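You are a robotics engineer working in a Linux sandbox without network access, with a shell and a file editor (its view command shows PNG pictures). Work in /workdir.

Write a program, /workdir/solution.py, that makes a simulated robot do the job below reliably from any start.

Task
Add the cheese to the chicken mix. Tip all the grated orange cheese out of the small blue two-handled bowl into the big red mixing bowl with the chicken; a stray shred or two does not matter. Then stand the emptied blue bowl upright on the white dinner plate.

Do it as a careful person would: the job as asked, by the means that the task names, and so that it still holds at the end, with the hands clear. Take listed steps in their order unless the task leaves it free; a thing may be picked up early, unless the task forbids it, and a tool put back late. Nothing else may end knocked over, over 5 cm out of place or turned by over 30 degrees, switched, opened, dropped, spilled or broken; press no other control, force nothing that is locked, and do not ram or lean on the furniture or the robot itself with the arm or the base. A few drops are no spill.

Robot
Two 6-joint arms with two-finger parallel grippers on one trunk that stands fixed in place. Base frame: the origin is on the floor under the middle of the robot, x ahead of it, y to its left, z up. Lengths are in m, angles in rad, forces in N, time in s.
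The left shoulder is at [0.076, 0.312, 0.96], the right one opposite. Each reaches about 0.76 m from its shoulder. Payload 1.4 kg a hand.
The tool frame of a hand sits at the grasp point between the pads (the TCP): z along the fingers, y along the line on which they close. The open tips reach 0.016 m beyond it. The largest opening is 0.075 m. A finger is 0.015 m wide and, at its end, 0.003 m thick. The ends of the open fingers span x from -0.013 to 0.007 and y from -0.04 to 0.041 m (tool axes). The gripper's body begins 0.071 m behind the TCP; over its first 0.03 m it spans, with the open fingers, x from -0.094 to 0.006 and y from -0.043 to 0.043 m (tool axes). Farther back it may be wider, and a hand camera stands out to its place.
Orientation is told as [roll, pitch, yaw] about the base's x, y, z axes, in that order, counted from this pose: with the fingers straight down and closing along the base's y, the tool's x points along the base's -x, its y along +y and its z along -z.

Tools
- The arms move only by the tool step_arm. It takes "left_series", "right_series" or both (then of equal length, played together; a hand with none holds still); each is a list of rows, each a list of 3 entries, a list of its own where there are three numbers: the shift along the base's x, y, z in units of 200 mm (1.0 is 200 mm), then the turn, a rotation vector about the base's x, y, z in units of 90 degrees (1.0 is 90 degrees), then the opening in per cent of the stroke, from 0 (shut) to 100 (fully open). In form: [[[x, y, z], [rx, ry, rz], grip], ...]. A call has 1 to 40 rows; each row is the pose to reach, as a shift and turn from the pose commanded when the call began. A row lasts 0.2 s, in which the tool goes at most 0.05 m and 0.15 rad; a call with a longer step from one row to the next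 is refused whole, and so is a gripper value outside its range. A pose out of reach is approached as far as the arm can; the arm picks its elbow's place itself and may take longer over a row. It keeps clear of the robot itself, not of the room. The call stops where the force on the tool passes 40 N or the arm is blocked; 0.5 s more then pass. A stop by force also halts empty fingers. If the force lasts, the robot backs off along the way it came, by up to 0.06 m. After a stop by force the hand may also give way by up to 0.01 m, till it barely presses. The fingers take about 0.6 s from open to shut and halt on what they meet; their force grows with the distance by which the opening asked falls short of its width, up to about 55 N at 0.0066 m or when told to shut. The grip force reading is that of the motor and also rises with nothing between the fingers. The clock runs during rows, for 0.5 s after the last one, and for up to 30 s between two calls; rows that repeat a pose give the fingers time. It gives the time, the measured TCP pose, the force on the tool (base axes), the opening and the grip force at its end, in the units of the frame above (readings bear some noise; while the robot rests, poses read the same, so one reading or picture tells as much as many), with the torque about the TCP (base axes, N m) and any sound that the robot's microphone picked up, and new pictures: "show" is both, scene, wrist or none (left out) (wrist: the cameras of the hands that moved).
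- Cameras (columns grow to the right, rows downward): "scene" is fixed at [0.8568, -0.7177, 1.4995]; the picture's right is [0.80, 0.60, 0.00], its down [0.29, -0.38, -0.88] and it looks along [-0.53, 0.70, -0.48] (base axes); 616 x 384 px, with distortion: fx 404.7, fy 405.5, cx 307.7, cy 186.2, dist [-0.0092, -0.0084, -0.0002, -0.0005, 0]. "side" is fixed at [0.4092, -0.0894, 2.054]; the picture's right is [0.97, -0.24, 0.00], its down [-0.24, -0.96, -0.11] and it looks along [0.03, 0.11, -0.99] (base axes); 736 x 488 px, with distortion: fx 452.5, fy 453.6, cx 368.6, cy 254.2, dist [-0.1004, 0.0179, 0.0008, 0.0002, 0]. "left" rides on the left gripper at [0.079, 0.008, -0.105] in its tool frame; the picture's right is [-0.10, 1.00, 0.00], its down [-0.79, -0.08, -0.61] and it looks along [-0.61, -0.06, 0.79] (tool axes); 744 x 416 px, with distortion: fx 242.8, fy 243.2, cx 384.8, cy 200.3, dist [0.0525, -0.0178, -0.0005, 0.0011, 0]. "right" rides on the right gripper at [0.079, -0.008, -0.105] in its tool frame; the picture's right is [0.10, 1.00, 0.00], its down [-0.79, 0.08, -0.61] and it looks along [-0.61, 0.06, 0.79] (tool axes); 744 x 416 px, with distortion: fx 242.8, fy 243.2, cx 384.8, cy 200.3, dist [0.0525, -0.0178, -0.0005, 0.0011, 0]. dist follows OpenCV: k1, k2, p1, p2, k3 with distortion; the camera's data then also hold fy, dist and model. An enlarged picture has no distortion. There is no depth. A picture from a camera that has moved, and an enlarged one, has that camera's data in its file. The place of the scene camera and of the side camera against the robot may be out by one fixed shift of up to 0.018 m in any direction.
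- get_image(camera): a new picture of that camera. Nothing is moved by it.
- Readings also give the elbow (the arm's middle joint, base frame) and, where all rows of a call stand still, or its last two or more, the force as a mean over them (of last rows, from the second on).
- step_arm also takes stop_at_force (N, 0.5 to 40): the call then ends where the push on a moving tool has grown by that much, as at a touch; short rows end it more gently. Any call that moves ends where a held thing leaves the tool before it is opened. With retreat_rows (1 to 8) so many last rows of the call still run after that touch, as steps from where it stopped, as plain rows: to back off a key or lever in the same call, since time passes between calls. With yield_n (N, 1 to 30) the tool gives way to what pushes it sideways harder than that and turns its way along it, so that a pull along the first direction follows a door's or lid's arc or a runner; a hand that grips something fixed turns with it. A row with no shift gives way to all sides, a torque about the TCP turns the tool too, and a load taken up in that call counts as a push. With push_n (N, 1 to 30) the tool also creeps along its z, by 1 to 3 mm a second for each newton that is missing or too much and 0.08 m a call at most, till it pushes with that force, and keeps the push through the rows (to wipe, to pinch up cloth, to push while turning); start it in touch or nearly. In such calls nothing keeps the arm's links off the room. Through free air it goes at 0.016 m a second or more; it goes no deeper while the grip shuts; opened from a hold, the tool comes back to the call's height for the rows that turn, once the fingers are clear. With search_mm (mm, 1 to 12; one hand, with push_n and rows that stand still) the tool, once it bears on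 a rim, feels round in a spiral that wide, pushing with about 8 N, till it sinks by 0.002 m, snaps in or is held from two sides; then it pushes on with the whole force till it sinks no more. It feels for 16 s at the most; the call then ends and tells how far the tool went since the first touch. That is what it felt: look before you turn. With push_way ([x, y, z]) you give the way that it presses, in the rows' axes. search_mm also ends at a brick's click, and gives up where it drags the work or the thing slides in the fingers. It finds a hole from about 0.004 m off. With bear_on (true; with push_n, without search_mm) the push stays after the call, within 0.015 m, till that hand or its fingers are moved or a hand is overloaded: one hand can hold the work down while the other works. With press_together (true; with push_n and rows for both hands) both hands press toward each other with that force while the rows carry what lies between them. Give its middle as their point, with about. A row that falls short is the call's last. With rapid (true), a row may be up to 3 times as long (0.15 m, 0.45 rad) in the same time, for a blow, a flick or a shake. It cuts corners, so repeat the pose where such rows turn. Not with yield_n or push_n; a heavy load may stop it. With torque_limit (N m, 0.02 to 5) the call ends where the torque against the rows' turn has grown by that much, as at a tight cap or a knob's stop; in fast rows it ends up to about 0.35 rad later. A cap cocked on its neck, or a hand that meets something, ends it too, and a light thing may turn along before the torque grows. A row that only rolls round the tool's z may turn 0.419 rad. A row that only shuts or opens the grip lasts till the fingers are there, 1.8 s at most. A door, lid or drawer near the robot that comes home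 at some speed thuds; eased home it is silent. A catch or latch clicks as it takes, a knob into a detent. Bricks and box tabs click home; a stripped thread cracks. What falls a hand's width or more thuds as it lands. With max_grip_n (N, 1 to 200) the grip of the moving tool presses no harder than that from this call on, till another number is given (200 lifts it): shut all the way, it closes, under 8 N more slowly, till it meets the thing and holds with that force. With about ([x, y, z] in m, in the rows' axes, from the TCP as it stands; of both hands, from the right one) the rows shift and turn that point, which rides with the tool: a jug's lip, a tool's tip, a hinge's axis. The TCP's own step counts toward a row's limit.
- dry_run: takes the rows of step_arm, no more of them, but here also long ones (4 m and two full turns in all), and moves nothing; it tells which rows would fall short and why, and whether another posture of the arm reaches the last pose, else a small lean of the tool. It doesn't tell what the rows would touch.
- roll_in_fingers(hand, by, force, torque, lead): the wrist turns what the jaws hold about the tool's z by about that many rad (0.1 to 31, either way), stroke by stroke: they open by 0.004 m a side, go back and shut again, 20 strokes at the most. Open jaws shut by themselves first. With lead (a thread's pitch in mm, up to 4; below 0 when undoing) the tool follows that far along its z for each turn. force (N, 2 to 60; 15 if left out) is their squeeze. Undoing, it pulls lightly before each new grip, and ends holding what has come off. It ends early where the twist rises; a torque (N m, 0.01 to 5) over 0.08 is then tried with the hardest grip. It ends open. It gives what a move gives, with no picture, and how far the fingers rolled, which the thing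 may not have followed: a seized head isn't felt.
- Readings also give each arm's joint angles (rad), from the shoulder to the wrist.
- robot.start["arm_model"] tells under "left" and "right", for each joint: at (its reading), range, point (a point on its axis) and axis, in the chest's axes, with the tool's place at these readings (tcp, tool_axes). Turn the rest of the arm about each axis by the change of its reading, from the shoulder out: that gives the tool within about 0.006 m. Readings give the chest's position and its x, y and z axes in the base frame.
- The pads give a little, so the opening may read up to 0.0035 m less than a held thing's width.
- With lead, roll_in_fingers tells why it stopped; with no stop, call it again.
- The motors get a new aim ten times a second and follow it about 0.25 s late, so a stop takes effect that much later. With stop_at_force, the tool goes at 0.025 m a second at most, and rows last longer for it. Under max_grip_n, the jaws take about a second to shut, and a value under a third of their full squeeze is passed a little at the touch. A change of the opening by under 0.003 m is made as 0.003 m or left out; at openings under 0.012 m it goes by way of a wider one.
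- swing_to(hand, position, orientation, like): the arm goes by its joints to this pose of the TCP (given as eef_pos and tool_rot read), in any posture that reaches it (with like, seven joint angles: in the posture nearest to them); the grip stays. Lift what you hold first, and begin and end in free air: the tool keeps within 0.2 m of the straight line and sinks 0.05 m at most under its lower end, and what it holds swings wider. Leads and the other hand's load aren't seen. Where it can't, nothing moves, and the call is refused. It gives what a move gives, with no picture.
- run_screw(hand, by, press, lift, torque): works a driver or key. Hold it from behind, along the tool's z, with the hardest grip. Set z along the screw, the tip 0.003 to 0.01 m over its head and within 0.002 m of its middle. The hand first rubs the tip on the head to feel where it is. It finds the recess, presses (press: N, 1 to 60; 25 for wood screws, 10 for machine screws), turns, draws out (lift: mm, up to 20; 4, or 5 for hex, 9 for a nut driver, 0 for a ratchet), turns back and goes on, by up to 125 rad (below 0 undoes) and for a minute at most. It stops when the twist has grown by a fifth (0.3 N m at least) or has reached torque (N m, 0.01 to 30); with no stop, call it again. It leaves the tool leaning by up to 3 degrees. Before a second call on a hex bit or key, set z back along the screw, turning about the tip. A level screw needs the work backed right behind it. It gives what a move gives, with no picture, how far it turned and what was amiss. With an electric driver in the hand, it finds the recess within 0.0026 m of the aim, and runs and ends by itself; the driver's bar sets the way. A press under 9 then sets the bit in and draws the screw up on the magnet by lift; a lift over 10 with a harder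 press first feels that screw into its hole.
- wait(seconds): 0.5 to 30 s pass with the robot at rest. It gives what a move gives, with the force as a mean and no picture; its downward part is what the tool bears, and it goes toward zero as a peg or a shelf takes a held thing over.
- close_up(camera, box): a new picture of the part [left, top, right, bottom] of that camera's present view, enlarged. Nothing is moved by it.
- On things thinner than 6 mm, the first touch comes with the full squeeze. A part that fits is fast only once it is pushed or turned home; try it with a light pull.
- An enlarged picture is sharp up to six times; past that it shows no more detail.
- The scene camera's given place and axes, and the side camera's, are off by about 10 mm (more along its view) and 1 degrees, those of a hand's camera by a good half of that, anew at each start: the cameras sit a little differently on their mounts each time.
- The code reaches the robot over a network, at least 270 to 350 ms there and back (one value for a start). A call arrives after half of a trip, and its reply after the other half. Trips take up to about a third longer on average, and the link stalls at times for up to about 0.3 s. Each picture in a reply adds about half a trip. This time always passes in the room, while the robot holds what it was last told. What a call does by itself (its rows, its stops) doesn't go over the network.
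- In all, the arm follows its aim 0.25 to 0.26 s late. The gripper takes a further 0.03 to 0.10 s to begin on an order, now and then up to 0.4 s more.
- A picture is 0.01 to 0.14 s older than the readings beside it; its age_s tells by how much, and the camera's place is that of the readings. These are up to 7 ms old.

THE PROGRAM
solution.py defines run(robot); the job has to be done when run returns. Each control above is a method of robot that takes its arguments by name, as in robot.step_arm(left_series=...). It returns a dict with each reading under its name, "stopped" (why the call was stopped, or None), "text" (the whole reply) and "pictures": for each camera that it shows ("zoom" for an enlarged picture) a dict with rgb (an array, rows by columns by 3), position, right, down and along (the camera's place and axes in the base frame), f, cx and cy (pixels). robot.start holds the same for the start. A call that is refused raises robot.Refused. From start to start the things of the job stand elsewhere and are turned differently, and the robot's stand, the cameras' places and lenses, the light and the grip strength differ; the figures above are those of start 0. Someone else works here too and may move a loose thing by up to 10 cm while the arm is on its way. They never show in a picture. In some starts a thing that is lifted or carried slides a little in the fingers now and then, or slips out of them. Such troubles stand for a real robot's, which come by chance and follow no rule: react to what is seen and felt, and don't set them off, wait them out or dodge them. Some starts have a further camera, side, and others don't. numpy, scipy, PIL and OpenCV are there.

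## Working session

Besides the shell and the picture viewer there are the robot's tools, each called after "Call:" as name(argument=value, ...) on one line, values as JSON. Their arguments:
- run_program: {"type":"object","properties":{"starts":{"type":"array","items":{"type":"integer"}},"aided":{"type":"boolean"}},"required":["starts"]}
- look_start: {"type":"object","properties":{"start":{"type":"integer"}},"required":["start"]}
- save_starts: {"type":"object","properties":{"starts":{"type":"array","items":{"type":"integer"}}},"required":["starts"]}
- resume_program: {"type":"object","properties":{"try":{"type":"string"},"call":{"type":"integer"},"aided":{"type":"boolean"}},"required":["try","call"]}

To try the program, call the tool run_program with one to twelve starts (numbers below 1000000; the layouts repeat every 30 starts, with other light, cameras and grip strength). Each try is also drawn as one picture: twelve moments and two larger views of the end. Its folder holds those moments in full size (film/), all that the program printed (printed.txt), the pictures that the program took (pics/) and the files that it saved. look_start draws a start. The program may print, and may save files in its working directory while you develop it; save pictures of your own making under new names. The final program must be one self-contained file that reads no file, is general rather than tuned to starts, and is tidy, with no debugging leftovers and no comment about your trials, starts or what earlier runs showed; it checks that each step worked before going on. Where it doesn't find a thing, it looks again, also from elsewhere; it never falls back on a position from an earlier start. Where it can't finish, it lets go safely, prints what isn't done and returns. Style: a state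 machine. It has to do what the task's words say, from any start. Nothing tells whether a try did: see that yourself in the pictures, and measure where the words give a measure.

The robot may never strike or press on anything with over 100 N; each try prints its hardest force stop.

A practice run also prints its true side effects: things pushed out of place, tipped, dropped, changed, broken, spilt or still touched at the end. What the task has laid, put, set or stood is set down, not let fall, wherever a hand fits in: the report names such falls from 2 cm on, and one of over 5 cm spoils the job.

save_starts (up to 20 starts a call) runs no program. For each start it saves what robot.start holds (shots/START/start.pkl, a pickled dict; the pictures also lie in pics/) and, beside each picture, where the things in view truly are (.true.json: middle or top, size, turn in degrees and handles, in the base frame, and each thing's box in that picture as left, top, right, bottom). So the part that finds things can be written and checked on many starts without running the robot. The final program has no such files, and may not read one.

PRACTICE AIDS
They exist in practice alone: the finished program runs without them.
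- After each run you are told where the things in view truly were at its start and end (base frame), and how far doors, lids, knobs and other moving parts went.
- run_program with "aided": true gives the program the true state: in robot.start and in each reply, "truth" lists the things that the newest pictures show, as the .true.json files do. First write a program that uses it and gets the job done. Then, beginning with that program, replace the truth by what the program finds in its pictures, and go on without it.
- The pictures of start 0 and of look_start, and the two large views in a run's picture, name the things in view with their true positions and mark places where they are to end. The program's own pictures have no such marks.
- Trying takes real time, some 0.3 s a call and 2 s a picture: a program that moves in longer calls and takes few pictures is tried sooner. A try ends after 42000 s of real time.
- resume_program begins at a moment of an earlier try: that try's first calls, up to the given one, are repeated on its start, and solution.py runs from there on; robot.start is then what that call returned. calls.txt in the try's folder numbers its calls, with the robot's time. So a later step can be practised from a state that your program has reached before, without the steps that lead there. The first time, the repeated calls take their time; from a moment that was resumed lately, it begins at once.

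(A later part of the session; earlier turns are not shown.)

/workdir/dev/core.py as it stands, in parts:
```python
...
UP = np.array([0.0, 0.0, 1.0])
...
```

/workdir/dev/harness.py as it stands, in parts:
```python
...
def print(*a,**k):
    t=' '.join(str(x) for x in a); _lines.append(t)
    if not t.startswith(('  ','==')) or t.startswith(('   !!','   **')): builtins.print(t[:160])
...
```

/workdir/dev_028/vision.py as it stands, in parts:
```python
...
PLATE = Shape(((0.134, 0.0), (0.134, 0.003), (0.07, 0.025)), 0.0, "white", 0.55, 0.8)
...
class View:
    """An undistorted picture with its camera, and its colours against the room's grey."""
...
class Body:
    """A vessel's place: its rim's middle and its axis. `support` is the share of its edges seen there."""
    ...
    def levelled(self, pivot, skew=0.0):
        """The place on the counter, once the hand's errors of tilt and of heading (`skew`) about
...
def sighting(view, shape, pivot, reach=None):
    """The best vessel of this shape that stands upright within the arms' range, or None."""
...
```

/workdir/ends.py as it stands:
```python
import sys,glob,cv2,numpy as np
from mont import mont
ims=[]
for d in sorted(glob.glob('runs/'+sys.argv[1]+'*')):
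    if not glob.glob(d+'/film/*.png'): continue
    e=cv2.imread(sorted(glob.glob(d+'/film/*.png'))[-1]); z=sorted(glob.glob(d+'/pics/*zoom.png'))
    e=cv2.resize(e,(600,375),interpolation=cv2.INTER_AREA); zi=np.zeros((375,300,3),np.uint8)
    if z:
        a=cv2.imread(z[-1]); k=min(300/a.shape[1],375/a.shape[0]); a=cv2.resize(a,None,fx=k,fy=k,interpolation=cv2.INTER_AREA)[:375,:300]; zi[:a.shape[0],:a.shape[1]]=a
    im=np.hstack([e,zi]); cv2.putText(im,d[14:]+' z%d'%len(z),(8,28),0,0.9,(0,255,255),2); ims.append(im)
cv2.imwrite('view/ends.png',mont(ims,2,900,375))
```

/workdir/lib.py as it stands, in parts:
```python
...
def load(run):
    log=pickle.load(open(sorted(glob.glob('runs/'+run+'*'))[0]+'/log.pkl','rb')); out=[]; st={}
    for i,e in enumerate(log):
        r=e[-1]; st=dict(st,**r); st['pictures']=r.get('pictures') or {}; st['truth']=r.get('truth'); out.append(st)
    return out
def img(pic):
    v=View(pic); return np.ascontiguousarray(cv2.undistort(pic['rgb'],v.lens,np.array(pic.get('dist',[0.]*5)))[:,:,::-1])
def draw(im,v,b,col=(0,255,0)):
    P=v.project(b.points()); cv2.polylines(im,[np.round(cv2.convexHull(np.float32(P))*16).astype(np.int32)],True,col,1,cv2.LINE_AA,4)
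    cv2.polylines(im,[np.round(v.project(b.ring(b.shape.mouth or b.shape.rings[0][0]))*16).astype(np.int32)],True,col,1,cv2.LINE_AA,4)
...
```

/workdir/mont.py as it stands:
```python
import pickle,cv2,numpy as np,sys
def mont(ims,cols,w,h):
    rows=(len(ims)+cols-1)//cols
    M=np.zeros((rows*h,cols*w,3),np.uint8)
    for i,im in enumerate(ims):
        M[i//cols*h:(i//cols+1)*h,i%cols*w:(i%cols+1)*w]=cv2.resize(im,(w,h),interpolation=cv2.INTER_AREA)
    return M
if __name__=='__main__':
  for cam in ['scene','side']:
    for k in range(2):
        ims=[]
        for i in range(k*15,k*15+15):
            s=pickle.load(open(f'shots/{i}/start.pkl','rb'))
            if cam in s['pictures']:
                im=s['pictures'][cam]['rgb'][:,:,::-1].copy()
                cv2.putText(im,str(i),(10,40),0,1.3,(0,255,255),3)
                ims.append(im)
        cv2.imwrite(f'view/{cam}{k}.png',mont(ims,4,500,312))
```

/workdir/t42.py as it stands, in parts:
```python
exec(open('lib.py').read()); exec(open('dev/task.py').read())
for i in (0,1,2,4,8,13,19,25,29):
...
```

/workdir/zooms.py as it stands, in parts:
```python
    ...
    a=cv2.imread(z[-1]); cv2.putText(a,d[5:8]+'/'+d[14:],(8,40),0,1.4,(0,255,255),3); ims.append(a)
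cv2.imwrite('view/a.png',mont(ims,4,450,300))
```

```bash
cd /workdir && python ends.py 030 && ls runs/030_start123/pics/*.png | xargs -n1 basename | tr '\n' ' '; echo; cat runs/030_start123/calls.txt | awk '{printf "%s:%s%s ", $1,$2,($4=="step_arm"?"":"("$4")")}'; echo; ls runs/030_start126/pics/*.png | xargs -n1 basename | tr '\n' ' '
```

```text
000_left.png 000_right.png 000_scene.png 000_side.png 002_right.png 005_left.png 006_left.png 007_right.png 010_right.png 011_left.png 014_right.png 016_right.png 022_right.png 026_right.png 033_right.png 041_right.png 051_right.png 054_right.png 057_right.png 061_right.png 066_right.png 070_right.png 071_left.png 074_right.png 075_left.png 078_right.png 080_right.png 092_right.png 094_right.png 100_right.png 102_right.png 107_right.png 110_right.png 113_left.png 115_zoom.png 117_right.png 120_left.png 121_right.png 124_left.png 129_left.png 131_left.png 137_left.png 146_left.png 150_left.png 153_left.png 155_left.png 157_left.png 172_right.png 174_right.png 177_right.png 179_left.png 181_left.png 187_left.png 192_left.png 196_left.png 199_left.png 206_right.png 209_right.png 211_right.png 213_left.png 215_left.png 219_left.png 223_left.png 227_left.png 229_left.png 231_left.png 234_left.png 242_left.png 
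1:3.6 2:4.6 3:8.3 4:9.3 5:10.6 6:12.1 7:15.0 8:16.0 9:17.4 10:20.4 11:21.4 12:24.4 13:25.4 14:27.9 15:29.1 16:30.4 17:31.6 18:32.7 19:35.3 20:36.5 21:37.5 22:39.7 23:41.5 24:42.7 25:44.0 26:45.2 27:46.2 28:48.4 29:50.8 30:52.0 31:53.2 32:55.0 33:56.0 34:60.2 35:61.2(swing_to) 36:63.0 37:66.0 38:69.8 39:72.3 40:73.3 41:78.4 42:79.4 43:81.8 44:83.0 45:84.0 46:86.5 47:87.7 48:88.7 49:90.9 50:93.3 51:95.1 52:96.1 53:101.9 54:103.0 55:104.3 56:108.5 57:109.5 58:111.0 59:120.4 60:121.4 61:126.1 62:127.1 63:129.1 64:130.3 65:132.9 66:134.7 67:136.5 68:139.5 69:141.9 70:144.2 71:145.2 72:148.1 73:149.1 74:151.6 75:152.8 76:154.0 77:155.2 78:156.2 79:158.7 80:159.7 81:162.1 82:164.6 83:166.3 84:167.3 85:172.7 86:173.7 87:178.7 88:181.7 89:182.7 90:183.4(close_up) 91:186.9 92:187.9 93:194.8 94:195.8 95:197.3 96:199.0 97:204.3 98:205.3 99:207.7 100:208.9 101:210.1 102:211.1 103:213.8 104:214.8 105:217.1 106:219.5 107:220.7 108:222.5 109:223.5 110:225.3 111:226.7 112:228.1 113:229.5 114:231.3 115:234.4 116:239.6 117:240.6 118:243.6 119:247.8 120:248.8 121:258.3 122:259.3 123:265.6 124:266.6 125:271.4 126:272.4 127:274.7 128:275.9 129:278.5 130:280.4 131:282.5 132:283.5(swing_to) 133:285.1 134:288.1 135:290.7 136:292.3 137:295.3 138:297.7 139:298.7 140:301.5 141:302.5 142:306.8 143:307.8 144:310.4 145:311.4 146:314.2 147:315.4 148:317.9 149:319.1 150:320.4 151:321.6 152:322.8 153:323.8 154:326.3 155:327.5 156:328.7 157:329.7 158:332.0 159:334.4 160:336.2 161:337.2 162:342.9 163:343.9 164:347.4 165:348.4(swing_to) 166:350.4 167:353.4 168:355.4 169:357.9 170:358.9 171:363.1 172:364.1 173:366.7 174:367.7 175:370.5 176:371.5 177:374.9 178:375.9 179:378.4 180:379.6 181:380.9 182:381.9 183:384.3 184:385.5 185:386.5 186:388.8 187:391.2 188:393.0 189:394.0 190:399.8 191:400.8 192:404.5 193:405.5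 194:410.4 195:411.4 196:413.7 197:414.9 198:417.5 199:419.3 200:421.1 201:424.1 202:426.7 203:427.7 
000_left.png 000_right.png 000_scene.png 000_side.png 002_right.png 005_left.png 006_left.png 007_right.png 010_right.png 011_left.png 014_right.png 016_right.png 022_right.png 024_right.png 031_right.png 034_right.png 035_left.png 038_right.png 039_left.png 042_right.png 046_left.png 047_zoom.png 050_right.png 051_left.png 054_right.png 055_left.png 058_right.png 062_left.png 063_zoom.png 066_right.png 069_right.png 080_right.png 083_right.png 087_right.png 091_right.png 096_right.png 098_right.png 101_left.png 102_right.png 105_left.png 110_left.png 113_left.png 118_left.png 128_left.png 131_left.png 134_left.png 136_left.png 139_left.png 147_left.png 
```

View /workdir/runs/030_start123/film.png

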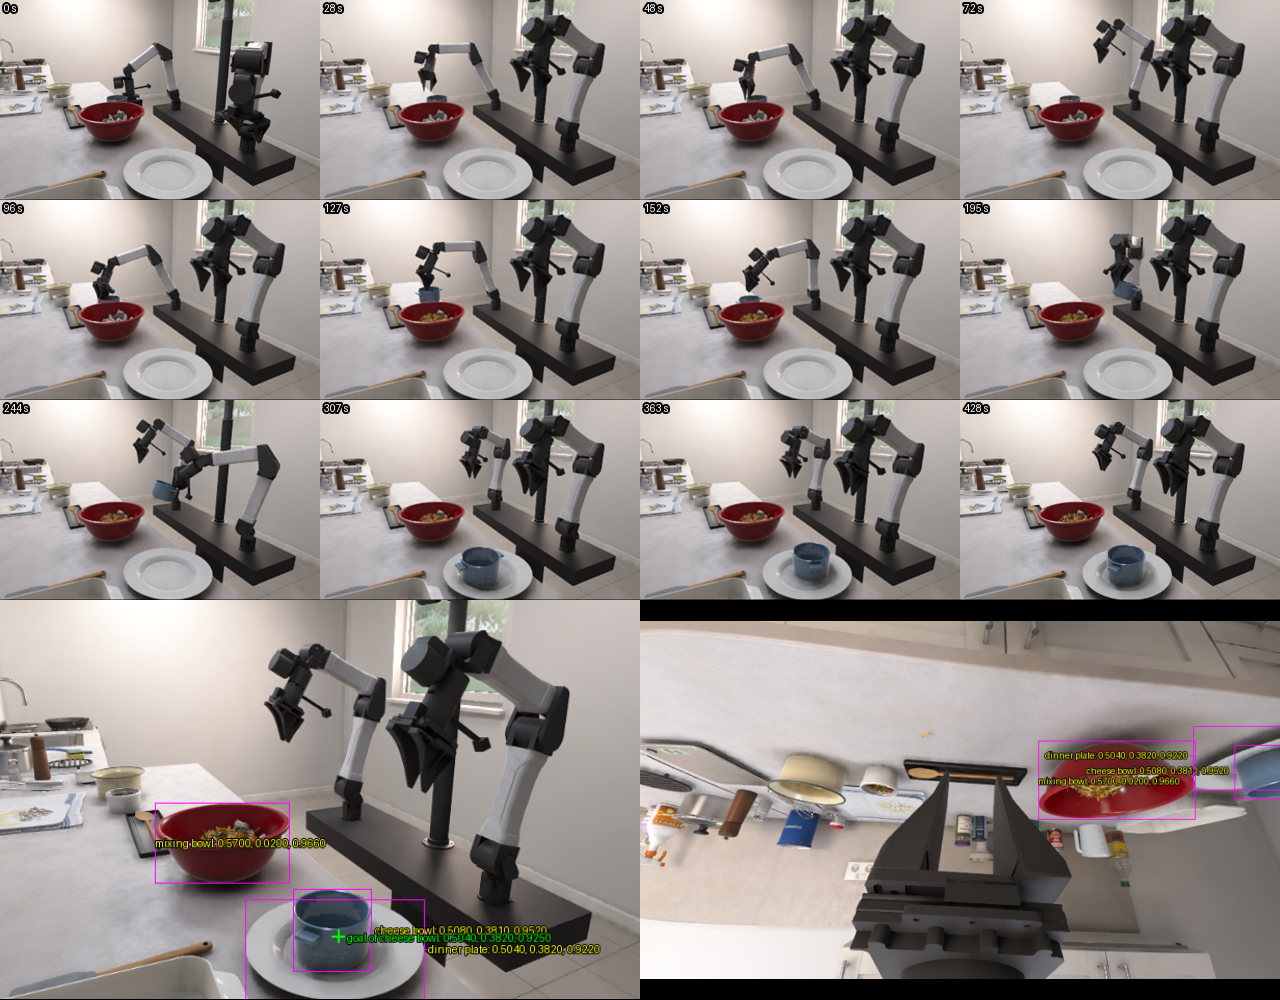

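View /workdir/view/ends.png

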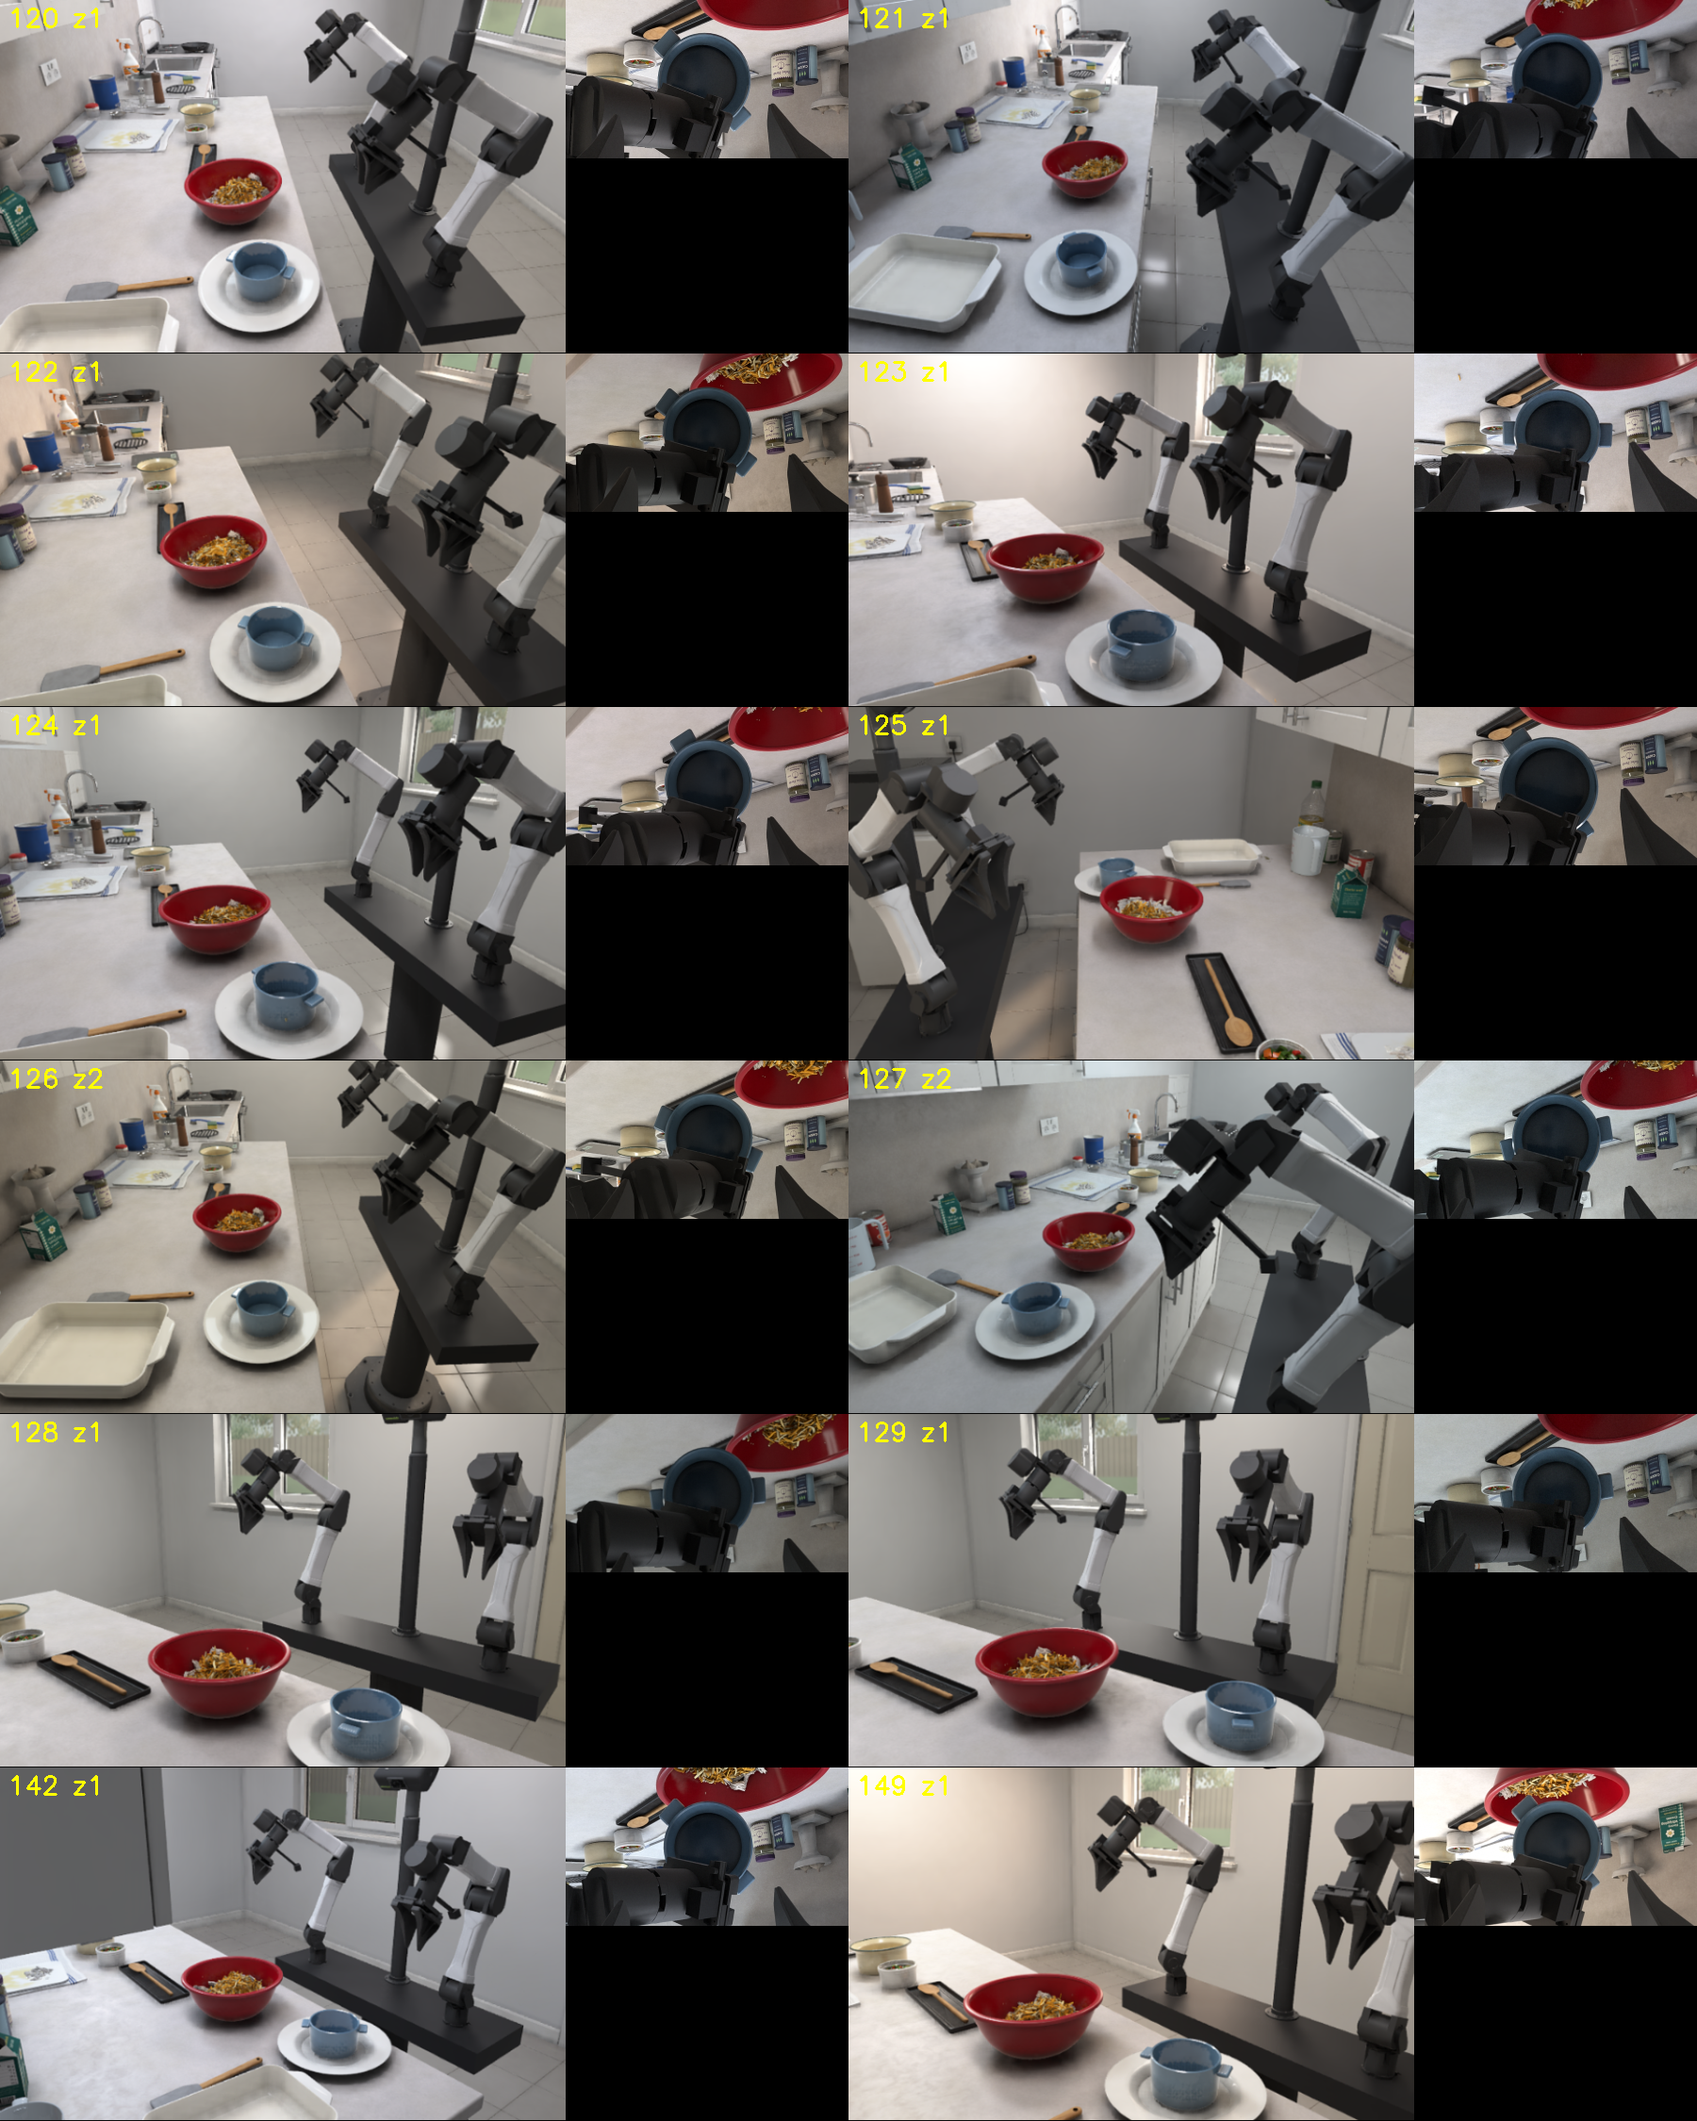

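```bash
cd /workdir && cat runs/030_start123/pics/155_left.json | head -40; cat runs/030_start123/pics/157_left.json | head -30
```

```text
{"position": [0.228, 0.3863, 1.1709], "right": [-0.3353, 0.941, 0.0461], "down": [0.3605, 0.0829, 0.9291], "along": [0.8705, 0.328, -0.367], "f": 242.8, "cx": 384.8, "cy": 200.3, "fy": 243.2, "dist": [0.0525, -0.0178, -0.0005, 0.0011, 0], "model": "radial", "age_s": 0.09}{"position": [0.383, 0.3196, 1.0484], "right": [-0.138, 0.9839, 0.1142], "down": [0.0972, -0.1014, 0.9901], "along": [0.9857, 0.1476, -0.0816], "f": 242.8, "cx": 384.8, "cy": 200.3, "fy": 243.2, "dist": [0.0525, -0.0178, -0.0005, 0.0011, 0], "model": "radial", "age_s": 0.094}
```

```bash
cd /workdir && cp solution.py sol_030.py && cat > solution.py <<'E'
def run(robot):
    print(robot.start["text"][:900])
E
```

```text
(no output)
```

Call:
resume_program(try="030_start123", call=131, aided=true)

```text
start 123: the program ran to its end; ended at 283 s after 0 calls; force stops 0; side effects: none; picture: runs/031_start123/film.png
truly, at the start (base frame, m): cheese bowl middle [0.454, -0.302, 0.946], turned 171.0 degrees; mixing bowl middle [0.57, 0.02, 0.966], turned -90.0 degrees; dinner plate middle [0.501, 0.382, 0.922], turned -179.0 degrees; wooden spoon middle [0.687, -0.295, 0.922], turned -89.0 degrees; right pan cupboard door middle [0.409, -0.453, 0.511], turned to 0.0 degrees (shut 0.0, open 108.0); spoon rest middle [0.687, -0.285, 0.917], turned -89.0 degrees; top worktop unit drawer middle [0.608, 0.42, 0.78], slid to 0.0 (shut 0.0, open 0.475)
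truly, at the end (base frame, m): cheese bowl middle [0.529, 0.385, 0.952], turned -85.0 degrees; mixing bowl middle [0.57, 0.02, 0.966], turned -90.0 degrees; dinner plate middle [0.502, 0.382, 0.922], turned -179.0 degrees; top worktop unit drawer middle [0.608, 0.42, 0.78], slid to 0.0 (shut 0.0, open 0.475); silicone spatula middle [0.805, 0.295, 0.916], turned 3.0 degrees; oven dish middle [0.85, 0.48, 0.94], turned -2.0 degrees; second worktop unit drawer middle [0.608, 0.42, 0.636], slid to 0.0 (shut 0.0, open 0.475)
truly, parts that move: right pan cupboard door turns from 0 (shut) to 108 (open) degrees: 0 at the start, 0 to 0 on the way, 0 at the end; top worktop unit drawer slides from 0 (shut) to 475 (open) mm: 0 at the start, 0 to 0 on the way, 0 at the end; second worktop unit drawer slides from 0 (shut) to 475 (open) mm: 0 at the start, 0 to 0 on the way, 0 at the end
time_s: 282.5
left_eef_pos: [0.5318, 0.3291, 1.0037]
left_tool_rot: [0.054, -0.94, 0.141]
left_force: [-0.4, 0.5, -0.3]
left_mean force: [-0.09, 0.19, -0.09]
left_torque: [-0.02, 0.04, 0.03]
left_opening: 0.0341
left_gripper_force: 0.0
left_joint angles: [-0.014, 0.143, 0.0, 1.829, 0.237, 1.728, 0.077]
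left_elbow: [0.1172, 0.3011, 1.2211]
left hand out of reach, approached as far as the arm can: row 1 (row 1: the arm can't take that pose from this posture; short by 0.0 m and 0.087 rad)
right_eef_pos: [0.2599, -0.4146, 1.1893]
right_tool_rot: [-0.002, -0.736, -0.517]
right_force: [-0.1, -0.1, -1.8]
right_mean force: [0.06, 0.64, -1.16]
right_torque: [0.01, -0.04, 0.05]
right_opening: 0.0341
right_gripper_force: 0.0
right_joint angles: [-0.518, -0.337, 0.0, 1.309, 1.433, 1.571, -0.002]
right_elbow: [0.0019, -0.267, 1.209]
left joints allow a turn about the tool's z of: [2.094, -1.92]
chest
```

```bash
cd /workdir && cp sol_030.py solution.py && ls runs | tail -2
```

```text
030_start149
031_start123
```

```bash
cd /workdir && cmp solution.py sol_030.py && cat > t44.py <<'E'
exec(open('lib.py').read()); exec(open('dev/task.py').read())
ims=[]
for n in ('153','155','157','179'):
    f='runs/030_start123/pics/%s_left'%n; pic=json.load(open(f+'.json')); pic['rgb']=cv2.imread(f+'.png')[:,:,::-1].copy()
    v=View(pic); im=img(pic); a=np.array(pic['along']); Z=v.axes.T@np.array([0,-0.61,0.79])
    pivot=v.position+v.axes.T@np.array([0,0.126-0.128,0.131])
    draw(im,v,Body(PLATE,np.array([0.501,0.382,0.935]),UP),(0,0,255))
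    b=sighting(v,PLATE,pivot)
    if b: draw(im,v,b); print(n,b.centre,b.axis,b.support,b.levelled(pivot).centre)
    cv2.putText(im,n,(10,30),0,1,(0,255,255),2); ims.append(im)
cv2.imwrite('view/a.png',mont(ims,2,744,416))
E
python t44.py
```

```text
(no output)
```

View /workdir/view/a.png

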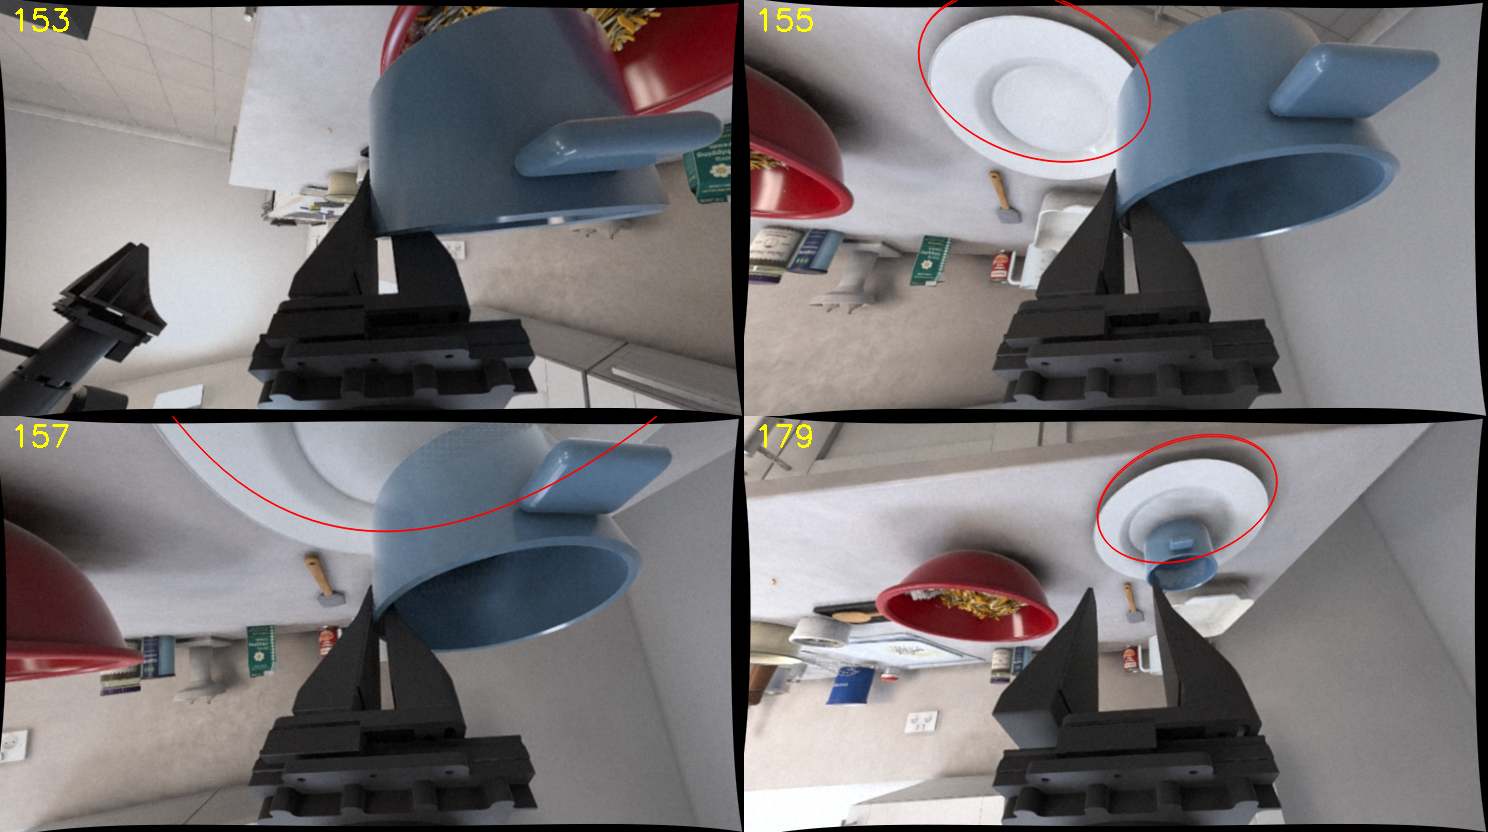

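```bash
cd /workdir; ls; cmp solution.py sol_030.py && echo same; wc -l solution.py dev/*.py; cat mk.sh
```

```text
an1.py
an10.py
an11.py
an2.py
an3.py
an4.py
an5.py
an6.py
an7.py
an8.py
an9.py
bset.pkl
bset.py
btest.py
chk.py
dev
dev_017
dev_019
dev_021
dev_024
dev_026
dev_028
ends.py
exp2.py
exp_head.py
fitk.py
gap.py
gap2.py
kin.py
lib.py
lst.py
meas.py
mk.sh
mont.py
pics
pres.pkl
pset.pkl
pset.py
ptest.py
runs
shots
slides.py
sol_030.py
solution.py
start0
t1.py
t10.py
t11.py
t12.py
t13.py
t14.py
t15.py
t16.py
t17.py
t18.py
t19.py
t2.py
t20.py
t21.py
t22.py
t23.py
t24.py
t25.py
t26.py
t27.py
t28.py
t29.py
t3.py
t30.py
t31.py
t32.py
t33.py
t34.py
t35.py
t36.py
t37.py
t38.py
t39.py
t4.py
t40.py
t41.py
t42.py
t43.py
t44.py
t5.py
t6.py
t7.py
t8.py
t9.py
tips.py
tips2.py
view
vw.py
zooms.py
same
  1244 solution.py
   231 dev/core.py
    73 dev/e1.py
    23 dev/e2.py
    33 dev/e3.py
    87 dev/harness.py
   667 dev/task.py
   346 dev/vision.py
  2704 total
#!/bin/bash
cd /workdir
if [ "$1" = final ]; then cat dev/core.py dev/vision.py dev/task.py > solution.py; else cat dev/core.py dev/vision.py dev/task.py dev/harness.py > solution.py; fi
python -c "import ast;ast.parse(open('solution.py').read())" && wc -l solution.py
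```

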